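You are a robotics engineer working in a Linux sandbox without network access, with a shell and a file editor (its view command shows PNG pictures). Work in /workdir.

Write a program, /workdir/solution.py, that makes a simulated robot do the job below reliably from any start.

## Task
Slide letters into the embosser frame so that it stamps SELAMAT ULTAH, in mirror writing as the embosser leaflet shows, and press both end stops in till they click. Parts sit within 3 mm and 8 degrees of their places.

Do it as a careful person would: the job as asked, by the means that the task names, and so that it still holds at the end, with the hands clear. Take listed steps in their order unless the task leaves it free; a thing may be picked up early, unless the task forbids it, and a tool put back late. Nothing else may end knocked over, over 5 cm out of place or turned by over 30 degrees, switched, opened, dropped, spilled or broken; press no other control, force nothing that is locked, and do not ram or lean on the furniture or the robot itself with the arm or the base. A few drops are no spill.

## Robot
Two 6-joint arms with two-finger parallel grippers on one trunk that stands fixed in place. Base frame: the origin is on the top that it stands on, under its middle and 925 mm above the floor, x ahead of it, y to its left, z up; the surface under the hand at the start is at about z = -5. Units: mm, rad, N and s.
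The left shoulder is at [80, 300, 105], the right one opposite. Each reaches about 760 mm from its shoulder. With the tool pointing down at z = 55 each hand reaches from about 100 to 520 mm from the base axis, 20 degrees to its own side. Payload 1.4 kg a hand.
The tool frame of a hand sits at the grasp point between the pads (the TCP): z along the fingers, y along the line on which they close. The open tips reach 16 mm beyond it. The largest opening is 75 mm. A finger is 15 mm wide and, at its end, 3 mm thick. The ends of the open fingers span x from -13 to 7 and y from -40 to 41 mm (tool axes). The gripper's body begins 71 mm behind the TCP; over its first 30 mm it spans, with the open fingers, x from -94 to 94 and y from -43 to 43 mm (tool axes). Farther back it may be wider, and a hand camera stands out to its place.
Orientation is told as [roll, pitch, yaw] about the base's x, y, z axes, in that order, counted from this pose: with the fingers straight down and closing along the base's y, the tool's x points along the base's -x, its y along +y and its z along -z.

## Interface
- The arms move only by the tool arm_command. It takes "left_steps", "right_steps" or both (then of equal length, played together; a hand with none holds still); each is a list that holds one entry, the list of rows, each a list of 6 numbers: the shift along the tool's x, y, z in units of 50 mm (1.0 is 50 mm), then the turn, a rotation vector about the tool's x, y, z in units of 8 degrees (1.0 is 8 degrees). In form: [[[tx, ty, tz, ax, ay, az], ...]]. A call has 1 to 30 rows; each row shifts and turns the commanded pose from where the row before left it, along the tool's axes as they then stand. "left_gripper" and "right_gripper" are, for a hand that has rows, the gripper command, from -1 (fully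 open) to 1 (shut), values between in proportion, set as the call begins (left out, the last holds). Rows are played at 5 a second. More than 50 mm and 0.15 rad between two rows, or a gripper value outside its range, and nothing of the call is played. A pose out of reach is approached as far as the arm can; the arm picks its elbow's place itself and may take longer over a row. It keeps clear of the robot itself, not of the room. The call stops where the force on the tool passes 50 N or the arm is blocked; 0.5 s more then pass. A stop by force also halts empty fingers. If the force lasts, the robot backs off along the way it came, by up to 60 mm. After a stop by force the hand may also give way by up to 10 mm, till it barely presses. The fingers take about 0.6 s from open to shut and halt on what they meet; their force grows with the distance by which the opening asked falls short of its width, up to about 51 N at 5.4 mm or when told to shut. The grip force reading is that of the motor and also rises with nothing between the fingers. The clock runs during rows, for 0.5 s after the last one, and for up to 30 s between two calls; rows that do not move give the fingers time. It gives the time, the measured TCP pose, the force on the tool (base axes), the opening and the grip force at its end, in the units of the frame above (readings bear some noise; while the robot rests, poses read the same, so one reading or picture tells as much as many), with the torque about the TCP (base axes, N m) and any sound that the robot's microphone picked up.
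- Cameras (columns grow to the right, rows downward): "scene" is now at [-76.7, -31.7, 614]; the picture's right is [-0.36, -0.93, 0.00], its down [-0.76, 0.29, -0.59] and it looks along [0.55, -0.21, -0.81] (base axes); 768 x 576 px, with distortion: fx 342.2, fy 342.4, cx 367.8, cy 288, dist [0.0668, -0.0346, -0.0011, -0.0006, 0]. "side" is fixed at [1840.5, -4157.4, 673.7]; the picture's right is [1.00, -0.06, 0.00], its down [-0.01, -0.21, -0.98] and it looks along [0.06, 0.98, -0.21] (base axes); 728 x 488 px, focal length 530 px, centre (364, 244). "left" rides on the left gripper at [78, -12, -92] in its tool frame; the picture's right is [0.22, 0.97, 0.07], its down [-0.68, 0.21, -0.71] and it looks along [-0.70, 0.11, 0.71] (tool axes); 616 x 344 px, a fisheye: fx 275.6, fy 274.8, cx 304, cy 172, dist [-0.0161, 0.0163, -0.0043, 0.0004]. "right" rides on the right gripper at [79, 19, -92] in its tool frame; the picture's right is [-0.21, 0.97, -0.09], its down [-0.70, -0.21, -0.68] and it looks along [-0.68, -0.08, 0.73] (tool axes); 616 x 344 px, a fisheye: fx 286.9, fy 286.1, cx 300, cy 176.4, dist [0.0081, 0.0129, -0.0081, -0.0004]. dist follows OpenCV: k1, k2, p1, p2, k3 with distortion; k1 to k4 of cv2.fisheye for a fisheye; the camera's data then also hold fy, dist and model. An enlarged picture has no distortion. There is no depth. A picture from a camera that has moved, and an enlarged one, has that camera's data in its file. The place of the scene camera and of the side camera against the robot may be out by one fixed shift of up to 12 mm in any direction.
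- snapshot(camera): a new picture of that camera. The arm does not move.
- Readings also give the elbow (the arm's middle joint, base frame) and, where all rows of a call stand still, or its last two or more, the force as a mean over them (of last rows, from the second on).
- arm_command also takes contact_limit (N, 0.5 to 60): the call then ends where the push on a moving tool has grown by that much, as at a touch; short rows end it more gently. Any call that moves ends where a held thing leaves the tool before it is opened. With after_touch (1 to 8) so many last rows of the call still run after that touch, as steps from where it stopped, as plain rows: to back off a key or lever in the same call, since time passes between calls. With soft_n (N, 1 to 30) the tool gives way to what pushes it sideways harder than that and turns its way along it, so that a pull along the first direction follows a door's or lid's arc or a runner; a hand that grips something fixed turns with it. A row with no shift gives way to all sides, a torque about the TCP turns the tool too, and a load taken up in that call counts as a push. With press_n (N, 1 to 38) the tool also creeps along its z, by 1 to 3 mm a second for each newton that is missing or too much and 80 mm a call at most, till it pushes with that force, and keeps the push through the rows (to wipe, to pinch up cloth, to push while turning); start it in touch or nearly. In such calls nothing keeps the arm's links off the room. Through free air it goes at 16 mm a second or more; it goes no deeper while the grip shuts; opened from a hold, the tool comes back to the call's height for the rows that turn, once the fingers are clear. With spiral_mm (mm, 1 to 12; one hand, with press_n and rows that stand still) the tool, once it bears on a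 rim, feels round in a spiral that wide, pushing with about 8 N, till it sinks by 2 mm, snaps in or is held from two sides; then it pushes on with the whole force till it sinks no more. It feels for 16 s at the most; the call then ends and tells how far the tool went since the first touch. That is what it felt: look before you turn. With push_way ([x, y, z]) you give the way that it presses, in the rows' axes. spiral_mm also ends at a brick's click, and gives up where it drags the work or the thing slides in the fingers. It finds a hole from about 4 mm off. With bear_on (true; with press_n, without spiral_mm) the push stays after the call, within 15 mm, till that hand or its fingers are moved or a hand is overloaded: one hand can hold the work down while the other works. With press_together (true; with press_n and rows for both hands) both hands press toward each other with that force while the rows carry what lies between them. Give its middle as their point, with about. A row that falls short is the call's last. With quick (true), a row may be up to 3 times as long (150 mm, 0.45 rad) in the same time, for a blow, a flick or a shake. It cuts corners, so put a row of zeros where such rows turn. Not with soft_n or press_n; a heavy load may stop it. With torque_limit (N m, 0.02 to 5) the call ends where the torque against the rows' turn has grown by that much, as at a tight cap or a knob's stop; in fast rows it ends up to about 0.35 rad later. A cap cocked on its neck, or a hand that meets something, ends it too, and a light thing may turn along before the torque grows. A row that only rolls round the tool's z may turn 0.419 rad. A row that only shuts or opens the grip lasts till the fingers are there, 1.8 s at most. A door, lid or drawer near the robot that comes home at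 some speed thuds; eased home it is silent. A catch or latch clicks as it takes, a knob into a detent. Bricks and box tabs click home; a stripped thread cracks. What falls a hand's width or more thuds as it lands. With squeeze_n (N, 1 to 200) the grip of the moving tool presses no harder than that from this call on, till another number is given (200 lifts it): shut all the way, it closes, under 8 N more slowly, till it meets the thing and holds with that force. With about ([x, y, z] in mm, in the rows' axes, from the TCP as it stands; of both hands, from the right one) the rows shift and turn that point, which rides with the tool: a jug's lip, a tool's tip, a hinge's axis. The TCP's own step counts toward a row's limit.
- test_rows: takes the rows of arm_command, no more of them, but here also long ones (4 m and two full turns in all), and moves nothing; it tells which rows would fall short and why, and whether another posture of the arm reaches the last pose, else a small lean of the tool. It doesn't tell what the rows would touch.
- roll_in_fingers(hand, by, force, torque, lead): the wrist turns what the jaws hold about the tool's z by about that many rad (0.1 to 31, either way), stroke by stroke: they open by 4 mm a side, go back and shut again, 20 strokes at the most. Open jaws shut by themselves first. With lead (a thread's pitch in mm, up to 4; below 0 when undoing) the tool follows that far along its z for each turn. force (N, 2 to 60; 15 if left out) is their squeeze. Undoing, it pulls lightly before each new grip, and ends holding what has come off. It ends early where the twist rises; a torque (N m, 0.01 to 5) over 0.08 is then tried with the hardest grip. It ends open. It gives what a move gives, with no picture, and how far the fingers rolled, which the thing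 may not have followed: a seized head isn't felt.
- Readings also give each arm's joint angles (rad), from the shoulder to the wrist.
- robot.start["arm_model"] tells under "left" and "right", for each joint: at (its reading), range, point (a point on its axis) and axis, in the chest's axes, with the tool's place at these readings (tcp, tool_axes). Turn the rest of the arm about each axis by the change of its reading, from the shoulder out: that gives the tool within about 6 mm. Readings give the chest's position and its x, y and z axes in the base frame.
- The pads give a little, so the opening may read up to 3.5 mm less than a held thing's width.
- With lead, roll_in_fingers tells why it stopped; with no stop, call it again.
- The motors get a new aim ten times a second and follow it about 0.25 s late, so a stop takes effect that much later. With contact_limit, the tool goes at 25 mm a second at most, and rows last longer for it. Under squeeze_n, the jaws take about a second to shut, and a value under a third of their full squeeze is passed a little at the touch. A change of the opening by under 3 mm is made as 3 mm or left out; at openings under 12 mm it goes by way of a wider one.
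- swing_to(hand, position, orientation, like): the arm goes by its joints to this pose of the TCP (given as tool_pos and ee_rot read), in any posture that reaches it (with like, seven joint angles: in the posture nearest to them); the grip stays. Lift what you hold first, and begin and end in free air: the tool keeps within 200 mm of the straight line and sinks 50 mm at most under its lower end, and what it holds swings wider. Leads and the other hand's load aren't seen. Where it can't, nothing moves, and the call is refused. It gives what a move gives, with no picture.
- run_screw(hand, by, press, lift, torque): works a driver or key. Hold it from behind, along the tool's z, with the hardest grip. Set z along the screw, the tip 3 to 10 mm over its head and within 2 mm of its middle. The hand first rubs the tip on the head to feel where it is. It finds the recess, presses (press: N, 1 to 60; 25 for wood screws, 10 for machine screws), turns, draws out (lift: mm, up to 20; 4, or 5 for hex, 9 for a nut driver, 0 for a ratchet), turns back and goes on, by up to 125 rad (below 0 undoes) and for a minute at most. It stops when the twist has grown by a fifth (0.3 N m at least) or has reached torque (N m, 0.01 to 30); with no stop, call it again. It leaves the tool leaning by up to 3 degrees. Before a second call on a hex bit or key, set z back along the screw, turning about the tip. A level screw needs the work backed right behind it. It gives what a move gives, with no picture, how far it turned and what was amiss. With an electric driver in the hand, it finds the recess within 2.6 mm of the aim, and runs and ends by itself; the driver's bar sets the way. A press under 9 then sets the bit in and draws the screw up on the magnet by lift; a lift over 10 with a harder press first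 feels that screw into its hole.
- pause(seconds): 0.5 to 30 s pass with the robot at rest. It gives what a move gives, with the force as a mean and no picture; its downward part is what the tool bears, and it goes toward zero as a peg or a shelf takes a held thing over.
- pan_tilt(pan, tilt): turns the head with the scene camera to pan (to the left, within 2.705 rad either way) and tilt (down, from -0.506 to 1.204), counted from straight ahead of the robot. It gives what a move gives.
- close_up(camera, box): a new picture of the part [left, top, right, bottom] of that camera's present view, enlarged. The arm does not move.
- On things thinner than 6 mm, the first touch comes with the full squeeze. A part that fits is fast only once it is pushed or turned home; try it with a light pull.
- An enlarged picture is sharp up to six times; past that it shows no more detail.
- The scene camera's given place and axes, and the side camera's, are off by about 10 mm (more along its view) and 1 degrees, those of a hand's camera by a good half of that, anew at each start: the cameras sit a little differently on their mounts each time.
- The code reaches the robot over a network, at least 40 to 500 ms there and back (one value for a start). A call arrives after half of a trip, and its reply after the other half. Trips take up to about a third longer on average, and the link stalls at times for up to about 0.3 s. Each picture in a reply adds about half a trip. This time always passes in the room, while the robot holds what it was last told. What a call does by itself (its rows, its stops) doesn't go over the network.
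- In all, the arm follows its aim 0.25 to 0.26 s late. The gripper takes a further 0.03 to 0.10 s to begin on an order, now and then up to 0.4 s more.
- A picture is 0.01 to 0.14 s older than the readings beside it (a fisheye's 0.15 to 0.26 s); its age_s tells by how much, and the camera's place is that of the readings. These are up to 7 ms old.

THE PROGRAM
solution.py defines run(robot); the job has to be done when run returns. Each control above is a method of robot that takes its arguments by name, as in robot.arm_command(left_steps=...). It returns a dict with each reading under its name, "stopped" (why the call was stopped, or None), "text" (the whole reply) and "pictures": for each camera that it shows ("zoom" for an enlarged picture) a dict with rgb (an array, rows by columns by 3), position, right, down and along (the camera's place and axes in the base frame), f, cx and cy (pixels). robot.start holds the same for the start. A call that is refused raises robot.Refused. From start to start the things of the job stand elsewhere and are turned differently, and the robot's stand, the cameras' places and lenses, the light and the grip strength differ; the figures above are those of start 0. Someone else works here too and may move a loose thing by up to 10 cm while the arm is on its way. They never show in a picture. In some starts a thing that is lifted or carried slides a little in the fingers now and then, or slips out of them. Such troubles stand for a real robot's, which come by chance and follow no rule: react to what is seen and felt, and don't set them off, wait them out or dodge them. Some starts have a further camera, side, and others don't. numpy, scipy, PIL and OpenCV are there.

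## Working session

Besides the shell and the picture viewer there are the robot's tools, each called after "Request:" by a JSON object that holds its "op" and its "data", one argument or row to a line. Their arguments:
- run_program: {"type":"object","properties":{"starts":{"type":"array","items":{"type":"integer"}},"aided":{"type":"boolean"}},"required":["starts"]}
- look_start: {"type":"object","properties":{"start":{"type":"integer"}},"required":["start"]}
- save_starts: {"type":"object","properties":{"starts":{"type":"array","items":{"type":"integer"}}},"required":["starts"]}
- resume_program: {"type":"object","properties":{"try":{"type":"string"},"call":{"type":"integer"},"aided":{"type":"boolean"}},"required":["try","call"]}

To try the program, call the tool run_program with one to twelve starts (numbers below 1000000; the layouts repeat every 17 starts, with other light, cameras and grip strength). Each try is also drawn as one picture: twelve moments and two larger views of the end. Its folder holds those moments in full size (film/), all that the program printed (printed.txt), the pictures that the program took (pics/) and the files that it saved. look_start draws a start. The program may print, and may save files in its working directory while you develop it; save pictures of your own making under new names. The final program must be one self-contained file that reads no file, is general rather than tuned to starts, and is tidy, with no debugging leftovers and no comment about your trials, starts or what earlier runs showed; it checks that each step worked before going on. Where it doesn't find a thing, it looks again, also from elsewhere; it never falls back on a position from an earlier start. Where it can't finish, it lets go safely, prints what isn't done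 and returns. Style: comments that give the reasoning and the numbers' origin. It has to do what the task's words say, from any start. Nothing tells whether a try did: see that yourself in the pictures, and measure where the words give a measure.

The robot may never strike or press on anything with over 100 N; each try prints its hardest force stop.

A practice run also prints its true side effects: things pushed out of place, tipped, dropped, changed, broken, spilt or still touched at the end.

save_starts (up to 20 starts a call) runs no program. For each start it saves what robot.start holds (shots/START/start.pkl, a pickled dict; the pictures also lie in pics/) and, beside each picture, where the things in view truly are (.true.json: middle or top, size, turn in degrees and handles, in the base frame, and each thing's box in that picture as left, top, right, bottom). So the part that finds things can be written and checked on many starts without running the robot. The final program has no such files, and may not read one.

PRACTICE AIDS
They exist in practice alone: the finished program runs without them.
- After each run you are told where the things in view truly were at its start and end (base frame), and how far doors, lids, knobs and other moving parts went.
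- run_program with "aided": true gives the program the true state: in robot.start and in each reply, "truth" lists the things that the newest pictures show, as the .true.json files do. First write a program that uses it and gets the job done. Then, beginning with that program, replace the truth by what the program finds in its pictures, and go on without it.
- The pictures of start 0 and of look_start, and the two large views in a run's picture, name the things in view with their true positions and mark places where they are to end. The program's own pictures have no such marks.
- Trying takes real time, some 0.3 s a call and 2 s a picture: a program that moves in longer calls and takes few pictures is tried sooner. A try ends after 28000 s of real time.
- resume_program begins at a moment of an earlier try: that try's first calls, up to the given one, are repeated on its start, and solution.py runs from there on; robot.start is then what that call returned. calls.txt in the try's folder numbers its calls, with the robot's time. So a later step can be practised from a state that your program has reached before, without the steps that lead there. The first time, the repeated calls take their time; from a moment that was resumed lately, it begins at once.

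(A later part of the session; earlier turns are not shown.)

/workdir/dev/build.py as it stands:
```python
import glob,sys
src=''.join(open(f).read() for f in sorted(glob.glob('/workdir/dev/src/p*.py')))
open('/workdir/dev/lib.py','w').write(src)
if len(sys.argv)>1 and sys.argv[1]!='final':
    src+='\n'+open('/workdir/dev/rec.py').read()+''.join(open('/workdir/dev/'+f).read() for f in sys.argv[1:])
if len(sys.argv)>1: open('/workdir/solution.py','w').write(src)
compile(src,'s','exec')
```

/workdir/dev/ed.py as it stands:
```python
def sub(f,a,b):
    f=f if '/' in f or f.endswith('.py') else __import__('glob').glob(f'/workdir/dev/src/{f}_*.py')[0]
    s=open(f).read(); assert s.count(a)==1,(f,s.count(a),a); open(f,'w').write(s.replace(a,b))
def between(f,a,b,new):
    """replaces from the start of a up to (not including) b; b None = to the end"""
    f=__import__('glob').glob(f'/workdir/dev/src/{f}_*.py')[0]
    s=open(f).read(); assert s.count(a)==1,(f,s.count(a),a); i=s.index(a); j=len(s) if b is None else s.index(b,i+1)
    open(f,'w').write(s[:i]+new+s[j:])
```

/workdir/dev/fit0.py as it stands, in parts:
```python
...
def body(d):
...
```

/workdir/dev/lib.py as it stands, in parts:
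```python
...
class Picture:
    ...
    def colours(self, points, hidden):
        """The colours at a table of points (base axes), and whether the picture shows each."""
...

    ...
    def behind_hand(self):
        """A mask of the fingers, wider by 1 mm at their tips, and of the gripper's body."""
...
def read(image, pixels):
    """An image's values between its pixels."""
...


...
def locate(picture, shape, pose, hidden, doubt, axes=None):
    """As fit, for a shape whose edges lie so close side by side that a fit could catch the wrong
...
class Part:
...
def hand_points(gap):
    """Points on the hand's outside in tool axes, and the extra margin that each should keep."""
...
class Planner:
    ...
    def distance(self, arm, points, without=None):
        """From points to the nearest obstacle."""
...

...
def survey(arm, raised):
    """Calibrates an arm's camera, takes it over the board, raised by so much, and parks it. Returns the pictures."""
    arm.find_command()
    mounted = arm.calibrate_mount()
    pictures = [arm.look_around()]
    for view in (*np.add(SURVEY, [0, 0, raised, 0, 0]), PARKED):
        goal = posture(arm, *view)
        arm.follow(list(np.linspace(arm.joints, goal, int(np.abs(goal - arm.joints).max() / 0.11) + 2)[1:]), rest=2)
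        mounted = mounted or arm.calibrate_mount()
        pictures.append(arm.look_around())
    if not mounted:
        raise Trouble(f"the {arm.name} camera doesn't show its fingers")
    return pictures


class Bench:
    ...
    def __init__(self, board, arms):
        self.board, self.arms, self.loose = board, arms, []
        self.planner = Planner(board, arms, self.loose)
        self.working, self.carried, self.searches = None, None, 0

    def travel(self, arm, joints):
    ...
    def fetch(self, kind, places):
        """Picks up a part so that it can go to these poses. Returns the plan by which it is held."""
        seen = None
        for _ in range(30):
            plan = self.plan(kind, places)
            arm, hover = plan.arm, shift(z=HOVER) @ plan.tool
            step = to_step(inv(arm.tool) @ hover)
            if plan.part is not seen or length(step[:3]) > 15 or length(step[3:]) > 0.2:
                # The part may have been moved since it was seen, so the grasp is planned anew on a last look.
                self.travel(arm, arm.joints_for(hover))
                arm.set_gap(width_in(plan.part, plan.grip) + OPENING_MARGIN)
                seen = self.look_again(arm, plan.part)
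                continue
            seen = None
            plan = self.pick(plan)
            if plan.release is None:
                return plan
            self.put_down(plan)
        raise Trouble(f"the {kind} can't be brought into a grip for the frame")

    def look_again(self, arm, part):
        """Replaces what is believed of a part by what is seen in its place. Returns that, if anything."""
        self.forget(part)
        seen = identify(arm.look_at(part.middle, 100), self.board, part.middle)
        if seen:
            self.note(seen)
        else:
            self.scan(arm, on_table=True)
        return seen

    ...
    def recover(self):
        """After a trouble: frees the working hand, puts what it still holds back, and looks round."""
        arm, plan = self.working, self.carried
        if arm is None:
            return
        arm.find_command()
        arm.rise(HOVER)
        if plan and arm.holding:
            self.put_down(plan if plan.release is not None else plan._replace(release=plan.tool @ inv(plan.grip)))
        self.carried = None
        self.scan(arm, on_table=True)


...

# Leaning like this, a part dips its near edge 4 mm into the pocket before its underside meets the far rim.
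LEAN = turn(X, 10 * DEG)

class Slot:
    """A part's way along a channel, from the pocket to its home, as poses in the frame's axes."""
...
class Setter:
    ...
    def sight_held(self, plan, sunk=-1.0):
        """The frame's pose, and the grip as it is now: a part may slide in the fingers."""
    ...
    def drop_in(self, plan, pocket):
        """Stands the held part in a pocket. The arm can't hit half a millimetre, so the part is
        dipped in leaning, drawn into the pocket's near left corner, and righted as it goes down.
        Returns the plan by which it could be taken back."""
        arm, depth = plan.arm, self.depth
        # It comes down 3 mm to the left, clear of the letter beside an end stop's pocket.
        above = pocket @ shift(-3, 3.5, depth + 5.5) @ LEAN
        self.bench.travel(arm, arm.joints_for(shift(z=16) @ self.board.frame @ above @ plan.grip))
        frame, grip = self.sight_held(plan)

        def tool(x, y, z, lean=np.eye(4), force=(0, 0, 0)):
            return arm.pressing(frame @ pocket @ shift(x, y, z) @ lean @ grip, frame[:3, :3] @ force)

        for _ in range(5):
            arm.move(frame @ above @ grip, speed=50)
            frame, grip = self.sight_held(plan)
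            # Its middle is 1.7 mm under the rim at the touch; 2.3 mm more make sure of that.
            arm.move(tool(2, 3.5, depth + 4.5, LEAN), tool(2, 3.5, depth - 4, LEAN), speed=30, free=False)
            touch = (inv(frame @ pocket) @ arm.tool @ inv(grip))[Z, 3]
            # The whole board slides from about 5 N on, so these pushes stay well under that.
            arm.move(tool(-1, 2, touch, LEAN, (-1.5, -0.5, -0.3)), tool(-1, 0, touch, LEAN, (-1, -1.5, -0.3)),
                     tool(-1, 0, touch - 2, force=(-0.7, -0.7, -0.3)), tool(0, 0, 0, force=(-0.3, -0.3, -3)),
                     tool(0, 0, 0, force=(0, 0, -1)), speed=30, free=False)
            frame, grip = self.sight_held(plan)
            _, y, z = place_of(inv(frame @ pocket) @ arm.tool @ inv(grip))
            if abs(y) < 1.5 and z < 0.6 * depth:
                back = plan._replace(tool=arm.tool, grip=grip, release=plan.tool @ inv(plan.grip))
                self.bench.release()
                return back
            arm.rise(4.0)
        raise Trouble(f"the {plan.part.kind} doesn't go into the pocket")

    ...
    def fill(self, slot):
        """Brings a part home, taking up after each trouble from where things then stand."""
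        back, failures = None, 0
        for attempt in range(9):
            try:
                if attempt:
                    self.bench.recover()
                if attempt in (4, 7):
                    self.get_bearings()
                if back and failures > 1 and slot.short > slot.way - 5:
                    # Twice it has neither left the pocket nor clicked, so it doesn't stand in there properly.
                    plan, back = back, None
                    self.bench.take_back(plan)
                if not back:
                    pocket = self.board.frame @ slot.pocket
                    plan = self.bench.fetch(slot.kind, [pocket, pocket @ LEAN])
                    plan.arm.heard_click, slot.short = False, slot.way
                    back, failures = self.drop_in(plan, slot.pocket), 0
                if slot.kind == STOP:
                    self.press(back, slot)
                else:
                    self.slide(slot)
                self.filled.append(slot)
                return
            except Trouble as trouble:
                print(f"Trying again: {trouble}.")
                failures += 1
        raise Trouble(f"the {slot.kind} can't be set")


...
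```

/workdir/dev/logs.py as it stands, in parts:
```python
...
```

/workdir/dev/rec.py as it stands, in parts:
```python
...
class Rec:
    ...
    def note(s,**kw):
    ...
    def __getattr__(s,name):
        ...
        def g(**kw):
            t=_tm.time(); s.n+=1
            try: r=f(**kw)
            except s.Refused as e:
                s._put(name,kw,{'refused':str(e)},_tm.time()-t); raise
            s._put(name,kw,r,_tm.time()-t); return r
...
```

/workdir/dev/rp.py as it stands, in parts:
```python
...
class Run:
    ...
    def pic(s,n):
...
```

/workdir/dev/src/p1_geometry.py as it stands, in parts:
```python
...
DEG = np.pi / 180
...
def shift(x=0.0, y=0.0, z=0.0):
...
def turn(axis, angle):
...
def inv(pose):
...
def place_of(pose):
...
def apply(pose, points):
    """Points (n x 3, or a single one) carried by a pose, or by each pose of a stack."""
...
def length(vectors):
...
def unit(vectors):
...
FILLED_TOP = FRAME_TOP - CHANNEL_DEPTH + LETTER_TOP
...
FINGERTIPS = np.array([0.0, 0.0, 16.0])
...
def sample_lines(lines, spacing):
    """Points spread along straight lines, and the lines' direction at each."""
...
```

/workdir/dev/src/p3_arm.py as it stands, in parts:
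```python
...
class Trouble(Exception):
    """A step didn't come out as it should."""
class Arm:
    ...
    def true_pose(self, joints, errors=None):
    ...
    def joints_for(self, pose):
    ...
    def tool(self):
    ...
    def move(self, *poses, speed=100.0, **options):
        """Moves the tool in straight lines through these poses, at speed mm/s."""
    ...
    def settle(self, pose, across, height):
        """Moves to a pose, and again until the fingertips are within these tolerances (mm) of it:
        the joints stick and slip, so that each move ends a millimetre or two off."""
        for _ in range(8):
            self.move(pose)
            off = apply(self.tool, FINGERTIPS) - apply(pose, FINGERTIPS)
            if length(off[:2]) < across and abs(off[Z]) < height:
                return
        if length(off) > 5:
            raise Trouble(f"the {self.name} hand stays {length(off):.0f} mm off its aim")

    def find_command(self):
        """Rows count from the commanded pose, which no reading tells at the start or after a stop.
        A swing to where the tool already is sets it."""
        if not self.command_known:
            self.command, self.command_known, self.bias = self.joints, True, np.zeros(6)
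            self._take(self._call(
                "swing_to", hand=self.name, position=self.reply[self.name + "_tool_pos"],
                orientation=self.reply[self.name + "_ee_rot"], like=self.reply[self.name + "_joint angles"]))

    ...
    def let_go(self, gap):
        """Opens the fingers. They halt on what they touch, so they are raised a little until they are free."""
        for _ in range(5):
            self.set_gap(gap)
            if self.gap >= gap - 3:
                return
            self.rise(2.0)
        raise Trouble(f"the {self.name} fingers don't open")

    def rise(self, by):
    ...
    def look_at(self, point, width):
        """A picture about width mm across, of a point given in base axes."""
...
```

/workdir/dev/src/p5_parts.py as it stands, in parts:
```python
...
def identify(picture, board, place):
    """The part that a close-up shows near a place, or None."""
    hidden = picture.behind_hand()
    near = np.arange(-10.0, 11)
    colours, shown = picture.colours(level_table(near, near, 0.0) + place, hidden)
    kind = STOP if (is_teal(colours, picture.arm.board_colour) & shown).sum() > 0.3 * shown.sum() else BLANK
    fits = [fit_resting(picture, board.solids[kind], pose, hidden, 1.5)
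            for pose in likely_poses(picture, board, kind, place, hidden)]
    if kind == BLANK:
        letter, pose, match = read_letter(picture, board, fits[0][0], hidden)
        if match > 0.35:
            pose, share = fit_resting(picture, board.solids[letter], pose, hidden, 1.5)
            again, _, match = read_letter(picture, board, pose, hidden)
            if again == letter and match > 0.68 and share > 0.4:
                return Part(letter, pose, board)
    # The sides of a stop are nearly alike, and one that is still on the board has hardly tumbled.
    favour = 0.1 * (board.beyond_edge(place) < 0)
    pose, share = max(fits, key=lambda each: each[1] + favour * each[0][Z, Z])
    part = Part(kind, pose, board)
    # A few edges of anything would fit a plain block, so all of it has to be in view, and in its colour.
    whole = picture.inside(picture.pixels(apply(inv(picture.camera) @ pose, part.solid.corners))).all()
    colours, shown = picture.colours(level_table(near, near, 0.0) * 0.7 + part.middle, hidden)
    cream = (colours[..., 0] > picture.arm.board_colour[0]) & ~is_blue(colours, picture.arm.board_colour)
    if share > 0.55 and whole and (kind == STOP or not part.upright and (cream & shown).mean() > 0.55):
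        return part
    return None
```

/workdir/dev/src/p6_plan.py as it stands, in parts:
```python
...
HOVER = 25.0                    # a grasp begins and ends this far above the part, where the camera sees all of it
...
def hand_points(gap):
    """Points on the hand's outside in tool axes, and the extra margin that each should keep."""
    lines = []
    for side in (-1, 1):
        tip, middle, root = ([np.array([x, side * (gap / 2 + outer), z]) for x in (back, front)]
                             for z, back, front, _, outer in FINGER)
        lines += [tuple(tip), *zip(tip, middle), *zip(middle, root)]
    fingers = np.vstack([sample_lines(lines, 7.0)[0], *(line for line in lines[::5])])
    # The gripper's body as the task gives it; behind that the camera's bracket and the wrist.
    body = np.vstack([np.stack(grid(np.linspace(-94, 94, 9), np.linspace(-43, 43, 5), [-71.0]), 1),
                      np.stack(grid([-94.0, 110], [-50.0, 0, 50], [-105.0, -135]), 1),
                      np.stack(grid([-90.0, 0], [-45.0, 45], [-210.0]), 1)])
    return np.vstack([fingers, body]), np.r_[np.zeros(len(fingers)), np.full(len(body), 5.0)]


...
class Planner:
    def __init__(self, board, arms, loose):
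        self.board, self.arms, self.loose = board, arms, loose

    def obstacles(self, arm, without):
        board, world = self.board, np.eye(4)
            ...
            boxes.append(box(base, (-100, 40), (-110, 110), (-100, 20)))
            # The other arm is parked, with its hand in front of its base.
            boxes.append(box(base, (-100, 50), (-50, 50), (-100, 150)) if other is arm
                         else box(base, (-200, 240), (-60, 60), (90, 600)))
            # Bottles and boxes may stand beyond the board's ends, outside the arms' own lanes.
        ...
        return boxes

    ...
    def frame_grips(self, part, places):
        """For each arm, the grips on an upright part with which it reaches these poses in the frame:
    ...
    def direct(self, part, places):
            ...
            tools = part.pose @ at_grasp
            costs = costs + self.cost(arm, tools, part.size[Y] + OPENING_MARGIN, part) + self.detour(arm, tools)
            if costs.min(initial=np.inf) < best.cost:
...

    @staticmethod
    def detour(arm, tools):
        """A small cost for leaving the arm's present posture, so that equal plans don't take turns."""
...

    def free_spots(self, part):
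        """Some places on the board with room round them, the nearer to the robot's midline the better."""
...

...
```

View /workdir/view/a.png

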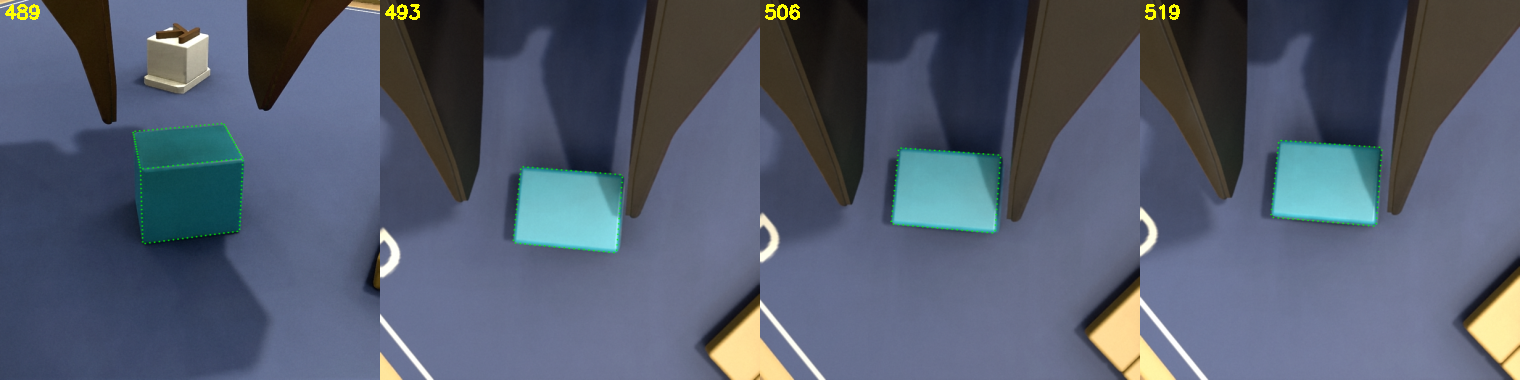

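```bash
cd /workdir/dev && cat > /tmp/a.py <<'EOF'
import sys; sys.path.insert(0,'/workdir/dev')
from rp import *
np.set_printoptions(precision=1,suppress=True,linewidth=200)
R=Run(14,10); a=R.pic(493).arm; B=R.board
rep={n:r for n,name,kw,r,_ in R.L if name=='arm_command'}
K=[k for k in R.ids if k['kind']=='K'][-1]; Kp=Part('K',K['pose'],B); print('K believed',Kp.middle)
for n in (489,493,506,519,536): print(n,[t['centre'] for t in R.truth[n] if ' k ' in t['name']],end=' ')
print()
PL=Planner(B,[a],[Kp]); pts,mg=hand_points(36)
for n,kw in R.notes:
    if kw.get('move')=='left' and n in(494,495,496,498,502,521,522,524,527,528):
        T=a.true_pose(kw['joints']); G=a.true_pose(kw['path'][-1]); d=PL.distance(a,apply(T,pts)); dk=length(apply(T,pts)-Kp.middle)
        print(n,apply(T,FINGERTIPS)-apply(G,FINGERTIPS),'tips z',apply(T,FINGERTIPS)[2].round(1),'lag',(kw['cmd']-kw['joints'])*1000,rep[n]['left_ft_force'],'near',pts[d.argmin()],d.min().round(1),'K',pts[dk.argmin()],apply(T,pts[dk.argmin()])-Kp.middle)
print(B.top)
EOF
python3 /tmp/a.py; ls ../runs/014_start10/film | head -20
```

```text
K believed [366.9 115.5  10.8]
489 [[360.0, 111.0, 15.0]] 493 [[360.0, 111.0, 15.0]] 506 [[361.0, 110.0, 15.0]] 519 [[363.0, 108.0, 15.0]] 536 [[361.0, 106.0, 15.0]] 
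494 [-0.7 -2.  -3. ] tips z 32.7 lag [ -4.6 -27.6  12.8  -3.2  11.6  -3.5] [3.6, -0.8, -0.4] near [-55.4 -36.6 -41.5] 23.9 K [-94.  -21.5 -71. ] [24.8 14.2 38.7]
495 [ 1.5 -2.1  8.3] tips z 19.1 lag [ 10.9  23.7  26.9 -24.3  -8.9   7.2] [-0.1, -1.3, 7.0] near [-4.9 20.3 16. ] 14.0 K [-94.  -21.5 -71. ] [27.1 13.9 25.5]
496 [ 1.5 -2.6  8.1] tips z 18.8 lag [ 10.6  26.3  25.8 -21.9 -17.7 -11. ] [1.4, 0.1, 8.2] near [-4.9 20.3 16. ] 13.7 K [-94.  -21.5 -71. ] [26.8 13.9 24.8]
498 [ 1.5 -3.   7.3] tips z 18.0 lag [  6.2  30.9  27.1 -20.6 -26.4  -7.9] [0.7, -0.2, 10.2] near [-4.9 20.3 16. ] 12.9 K [-94.  -21.5 -71. ] [26.6 13.7 23.7]
502 [ 1.4 -3.6  7.6] tips z 18.4 lag [  1.2  42.2  33.2 -23.9 -42.9 -13.9] [0.8, -0.8, 10.7] near [-4.9 20.3 16. ] 13.1 K [-94.   0. -71.] [10.7 27.8 23.1]
521 [ 1.6 -1.2  5.7] tips z 18.7 lag [ -0.1  56.3  37.6 -40.7 -25.2  -2.2] [-1.6, 1.4, 12.8] near [-4.9 20.3 16. ] 13.5 K [-60.2 -38.8 -46.9] [ 11.2 -26.8  23.9]
522 [ 2.4 -0.8  4.2] tips z 17.2 lag [-19.7  58.9  23.9 -37.9 -50.9 -14.9] [-1.7, 3.7, 13.6] near [-4.9 20.3 16. ] 12.2 K [-60.2 -38.8 -46.9] [ 11.8 -26.2  23.1]
524 [ 2.1 -0.2  4.3] tips z 17.3 lag [-23.2  61.7  44.  -46.1 -52.  -20.7] [-0.2, 2.9, 15.4] near [-4.9 20.3 16. ] 12.3 K [-60.2 -38.8 -46.9] [ 11.8 -26.2  23.3]
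527 [ 2.4 -1.6  3.5] tips z 16.5 lag [-23.8  64.   48.6 -42.2 -56.7 -18.1] [1.9, 3.4, 16.4] near [-4.9 20.3 16. ] 11.4 K [-60.2 -38.8 -46.9] [ 12.1 -27.8  23. ]
528 [ 1.4 -0.9  3.2] tips z 16.2 lag [-24.3  64.   48.6  -8.7 -56.2  -6.2] [0.8, 2.4, 13.4] near [-4.9 20.3 16. ] 11.1 K [-60.2 -38.8 -46.9] [ 11.3 -27.7  22.8]
1.956029274166986
00_0s.png
01_42s.png
02_65s.png
03_104s.png
04_150s.png
05_209s.png
06_259s.png
07_363s.png
08_497s.png
09_650s.png
10_722s.png
11_832s.png
```

```bash
cd /workdir/dev && grep -E '^ *(495|502|508|515|521|528)\b' ../runs/014_start10/calls.txt | cut -c1-80; cat >> /tmp/a.py <<'EOF'
for n,kw in R.notes:
    if kw.get('move')=='left' and n in(495,502,509,521):
        T=a.true_pose(kw['joints']); print(n,'K top in tool',apply(inv(T),[364,112,24.]),'joints',kw['joints'].round(2).tolist(),rep[n]['left_ft_torque'],rep[n]['left_ft_force'],'tcp',place_of(T),'axes',T[:3,0].round(2).tolist(),T[:3,2].round(2).tolist())
EOF
python3 /tmp/a.py | tail -4; python3 -c "
import cv2; im=cv2.imread('/workdir/runs/014_start10/film/10_722s.png'); print(im.shape)"
```

```text
495 738.8 s arm_command
502 746.6 s arm_command
508 752.9 s arm_command
515 760.6 s arm_command
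521 766.9 s arm_command
528 774.6 s arm_command
495 K top in tool [-73.9 -11.2 -41.9] joints [-0.41, 0.53, 1.78, 1.09, 0.6, -1.18] [0.31, -0.49, 0.09] [-0.1, -1.3, 7.0] tcp [298.1  57.8  32.2] axes [-0.56, -0.59, 0.58] [-0.38, -0.43, -0.82]
502 K top in tool [-73.8 -11.  -43.9] joints [-0.4, 0.53, 1.79, 1.07, 0.62, -1.19] [0.52, -0.82, 0.03] [0.8, -0.8, 10.7] tcp [298.   56.5  31.4] axes [-0.56, -0.59, 0.59] [-0.38, -0.44, -0.81]
509 K top in tool [-74.7 -13.5 -43.4] joints [-0.4, 0.52, 1.79, 1.08, 0.61, -1.19] [0.51, -0.84, 0.17] [-2.1, 1.7, 11.4] tcp [295.8  57.9  31.9] axes [-0.56, -0.59, 0.58] [-0.38, -0.44, -0.81]
521 K top in tool [-72.6 -12.5 -43.2] joints [-0.4, 0.53, 1.79, 1.08, 0.62, -1.19] [0.62, -0.89, 0.23] [-1.6, 1.4, 12.8] tcp [298.2  58.1  31.6] axes [-0.55, -0.59, 0.59] [-0.38, -0.45, -0.81]
(400, 640, 3)
```

View /workdir/runs/014_start10/film/10_722s.png

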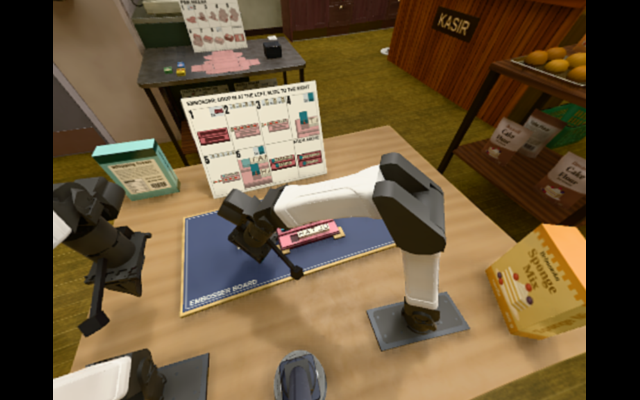

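```bash
cd /workdir/dev && cat > /tmp/e7.py <<'EOF'
from ed import *
sub('p6','''        lines += [tuple(tip), *zip(tip, middle), *zip(middle, root)]
    fingers = np.vstack([sample_lines(lines, 7.0)[0], *(line for line in lines[::5])])''','''        # A finger's back runs out to the rim of the gripper's body.
        lines += [tuple(tip), *zip(tip, middle), *zip(middle, root), (tip[0], np.array([-94, side * gap / 2, -60]))]
    fingers = np.vstack([sample_lines(lines, 7.0)[0], *lines[::6]])''')
sub('p6','''            # The other arm is parked, with its hand in front of its base.''','''            # The other arm is parked, with its hand in front of its base; the robot keeps 25 mm off it.''')
sub('p6','(-200, 240), (-60, 60), (90, 600)','(-200, 270), (-90, 90), (80, 600)')
sub('p6','''        self.board, self.arms, self.loose = board, arms, loose
''','''        self.board, self.arms, self.loose = board, arms, loose
        self.failed = []        # plans that didn't work out
''')
between('p6','''    @staticmethod
    def detour(''','    def free_spots','''    def reluctance(self, arm, tools):
        """A cost for grasps like those that have failed, and a small one for leaving the arm's
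        present posture, so that equal plans don't take turns."""
        hovers = arm.joints_for(shift(z=HOVER) @ tools)
        failures = sum(np.abs(hovers - arm.joints_for(shift(z=HOVER) @ plan.tool)).max(-1) < 0.25
                       for plan in self.failed if plan.arm is arm)
        return 3 * failures + 0.7 * np.minimum(np.abs(hovers - arm.joints).max(-1) / 0.3, 1)

''')
s=open('src/p6_plan.py').read().replace('self.detour(','self.reluctance('); open('src/p6_plan.py','w').write(s)
between('p3','        for _ in range(8):\n            self.move(pose)','    def find_command','''        bias = self.bias
        for again in range(8):
            self.move(pose)
            off = apply(self.tool, FINGERTIPS) - apply(pose, FINGERTIPS)
            if length(off[:2]) < across and abs(off[Z]) < height:
                return
            if again > 1 and length(off) > 5:
                self.bias = bias
                raise Trouble(f"the {self.name} hand is held {length(off):.0f} mm off its aim")

''')
sub('p7','''        for _ in range(5):
            # A tile on its side''','''        while self.searches < 10:
            # A tile on its side''')
sub('p7','''        for _ in range(30):
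            plan = self.plan(kind, places)
''','''        for _ in range(20):
            plan = self.latest = self.plan(kind, places)
''')
sub('p7','''                seen = self.look_again(arm, plan.part)
''','''                seen = self.look_again(arm, plan.part)
                if not seen:
                    self.planner.failed.append(plan)
''')
sub('p7','''        self.working, self.carried, self.searches = None, None, 0
''','''        self.working, self.searches = None, 0
        self.latest = self.carried = None       # plans: the one last made, and that of what the hand holds
''')
between('p7','        seen = identify(arm.look_at(part.middle, 100)','        if seen:\n            self.note(seen)','''        picture = arm.look_at(part.middle, 100)
        seen = still_lying(picture, self.board, part) or identify(picture, self.board, part.middle)
''')
s=open('src/p5_parts.py').read()+'''

def still_lying(picture, board, part):
    """A lying part as a close-up shows it, if it is still as it was. The flat view from a tilted
    hand will do for that, but often not to tell on which side the part lies."""
    if part.upright:
        return None
    view = inv(picture.camera)
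    pose, share = locate(picture, part.solid, view @ part.pose, picture.behind_hand(), [3, 3, 2, 0.005, 0.005, 0.1],
                         view @ shift(*part.middle))
    return Part(part.kind, picture.camera @ pose, board) if share > 0.6 else None
'''
open('src/p5_parts.py','w').write(s)
sub('p5','(colours[..., 0] > picture.arm.board_colour[0])','(colours[..., 0] > 0.5 * picture.arm.board_colour[0])')
between('p7','        arm.find_command()\n        arm.rise(HOVER)','        if plan and arm.holding','''        if self.latest:
            self.planner.failed.append(self.latest)
        arm.find_command()
        if apply(arm.tool, FINGERTIPS)[Z] < self.board.top + FILLED_TOP * self.board.scale[Z] + 15:
            arm.rise(HOVER)
''')
sub('p8','''# Leaning like this, a part dips its near edge 4 mm into the pocket before its underside meets the far rim.
LEAN = turn(X, 10 * DEG)''','''# Leaning like this, a part dips its near left corner about 3 mm into the pocket before its
# underside meets the far rim or a lip.
LEAN = turn(Y, -7 * DEG) @ turn(X, 10 * DEG)''')
between('p8','        # It comes down 3 mm to the left','        self.bench.travel(arm, arm.joints_for(shift(z=16)','''        # It comes down 4 mm to the left, clear of the letter beside an end stop's pocket.
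        above = pocket @ shift(-4, 4, depth + 7) @ LEAN
''')
between('p8','            # Its middle is 1.7 mm','                back = plan._replace','''            # Its middle is about level with the rim at the touch; 3 mm more make sure of that.
            arm.move(tool(4, 4, depth + 6, LEAN), tool(4, 4, depth - 3, LEAN), speed=30, free=False)
            touch = (inv(frame @ pocket) @ arm.tool @ inv(grip))[Z, 3]
            # The whole board slides from about 5 N on, so these pushes stay well under that.
            arm.move(tool(-1, 2, touch, LEAN, (-1.5, -0.5, -0.3)), tool(-1, 0, touch, LEAN, (-1, -1.5, -0.3)),
                     tool(-1, 0, touch - 3.5, force=(-0.7, -0.7, -0.3)), tool(0, 0, 0, force=(-0.3, -0.3, -3)),
                     tool(0, 0, 0, force=(0, 0, -1)), speed=30, free=False)
            frame, grip = self.sight_held(plan, sunk=depth + 1)
            held = place_of(inv(frame @ pocket) @ arm.tool @ inv(grip))
            ray = unit(place_of(inv(frame @ pocket) @ arm.tool @ arm.mount) - held)
            # Its distance from the camera is less sure than the way to it, and counts half.
            height = (held - 0.5 * (held @ ray) * ray)[Z]
            if abs(held[X]) < 5 and abs(held[Y]) < 1.8 and height < 0.58 * depth or arm.heard_click:
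''')
sub('p8','''        back, failures = None, 0
        for attempt''','''        back, failures = None, 0
        self.bench.planner.failed.clear()
        for attempt''')
sub('rec.py',"t=_tm.time(); s.n+=1\n","t=_tm.time(); s.n+=1\n            if s.n>950: raise RuntimeError('dev cap')\n")
EOF
PYTHONPATH=. python3 /tmp/e7.py; python3 build.py
cat > t_reach.py <<'EOF'
from rp import *; import sys
np.set_printoptions(precision=1,suppress=True,linewidth=220)
for arg in '14:1 14:2 14:3 14:4 14:5 14:7 14:10 13:13 13:0'.split():
    run,st=map(int,arg.split(':')); R=Run(run,st); B=R.board; nb=next(n for n,kw in R.notes if 'board' in kw); A={}
    for n in R.pn:
        if n>nb and R.pn[n]['pic'] not in A: A[R.pn[n]['pic']]=R.pic(n).arm
    PL=Planner(B,[A['right'],A['left']],[]); out=arg
    for row in 0,1:
        P=B.frame@Slot(B,row,0,'A').pocket; out+=f' || {place_of(P)[:2].round()}'
        for L in turn(X,10*DEG),LEAN:
            out+=' |'
            for arm,_,g,c in PL.frame_grips(Part('A',np.eye(4),B),[P,P@L]):
                for sgn in 1,-1:
                    k=g[:,1,1]*sgn>0
                    if k.any(): out+=f" {arm.name[0]}{'+-'[sgn<0]}{k.sum()}:{c[k].min():.1f}"
    print(out)
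EOF
python3 t_reach.py
```

```text
14:1 || [309. 154.] | l+10:0.0 l-1:1.5 | l+8:0.0 l-1:1.3 || [266. 141.] | r-2:1.6 l+10:0.0 | l+8:0.0
14:2 || [385.  46.] | r-3:1.0 l+9:0.0 | r-3:1.0 l+7:0.0 || [340.  30.] | r-5:0.6 l+9:0.0 | r-5:0.6 l+7:0.0
14:3 || [350. -44.] | r-9:0.0 l+6:0.3 | r-9:0.0 l+4:0.3 || [304. -65.] | r-10:0.0 l+6:0.1 | r-10:0.0 l+4:0.1
14:4 || [329. 177.] | l+10:0.0 l-4:0.2 | l+8:0.0 l-5:0.1 || [281. 162.] | l+10:0.0 l-2:0.9 | l+8:0.0 l-2:0.7
14:5 || [370. -39.] | r-8:0.0 l+5:0.6 | r-8:0.0 l+3:0.6 || [325. -53.] | r-9:0.0 l+6:0.3 | r-9:0.0 l+4:0.3
14:7 || [355. -11.] | r-9:0.0 l+7:0.1 | r-9:0.0 l+5:0.1 || [314. -33.] | r-10:0.0 l+7:0.0 | r-10:0.0 l+5:0.0
14:10 || [382. -24.] | r-7:0.1 l+5:0.6 | r-7:0.1 l+3:0.6 || [339. -48.] | r-9:0.0 l+6:0.3 | r-9:0.0 l+4:0.3
13:13 || [375. 130.] | r-2:1.6 l+10:0.0 l-1:1.5 | r-2:1.6 l+8:0.0 l-1:1.4 || [332. 114.] | r-5:0.6 l+10:0.0 | r-4:0.6 l+8:0.0
13:0 || [306. -45.] | r-10:0.0 l+7:0.1 | r-10:0.0 l+5:0.1 || [257. -67.] | r-10:0.0 l+7:0.1 | r-10:0.0 l+5:0.1
```

```bash
cd /workdir/dev && wc -l src/*.py
```

```text
   21 src/p0_head.py
  307 src/p1_geometry.py
  211 src/p2_picture.py
  244 src/p3_arm.py
  157 src/p4_board.py
  175 src/p5_parts.py
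  269 src/p6_plan.py
  226 src/p7_job.py
  247 src/p8_set.py
 1857 total
```

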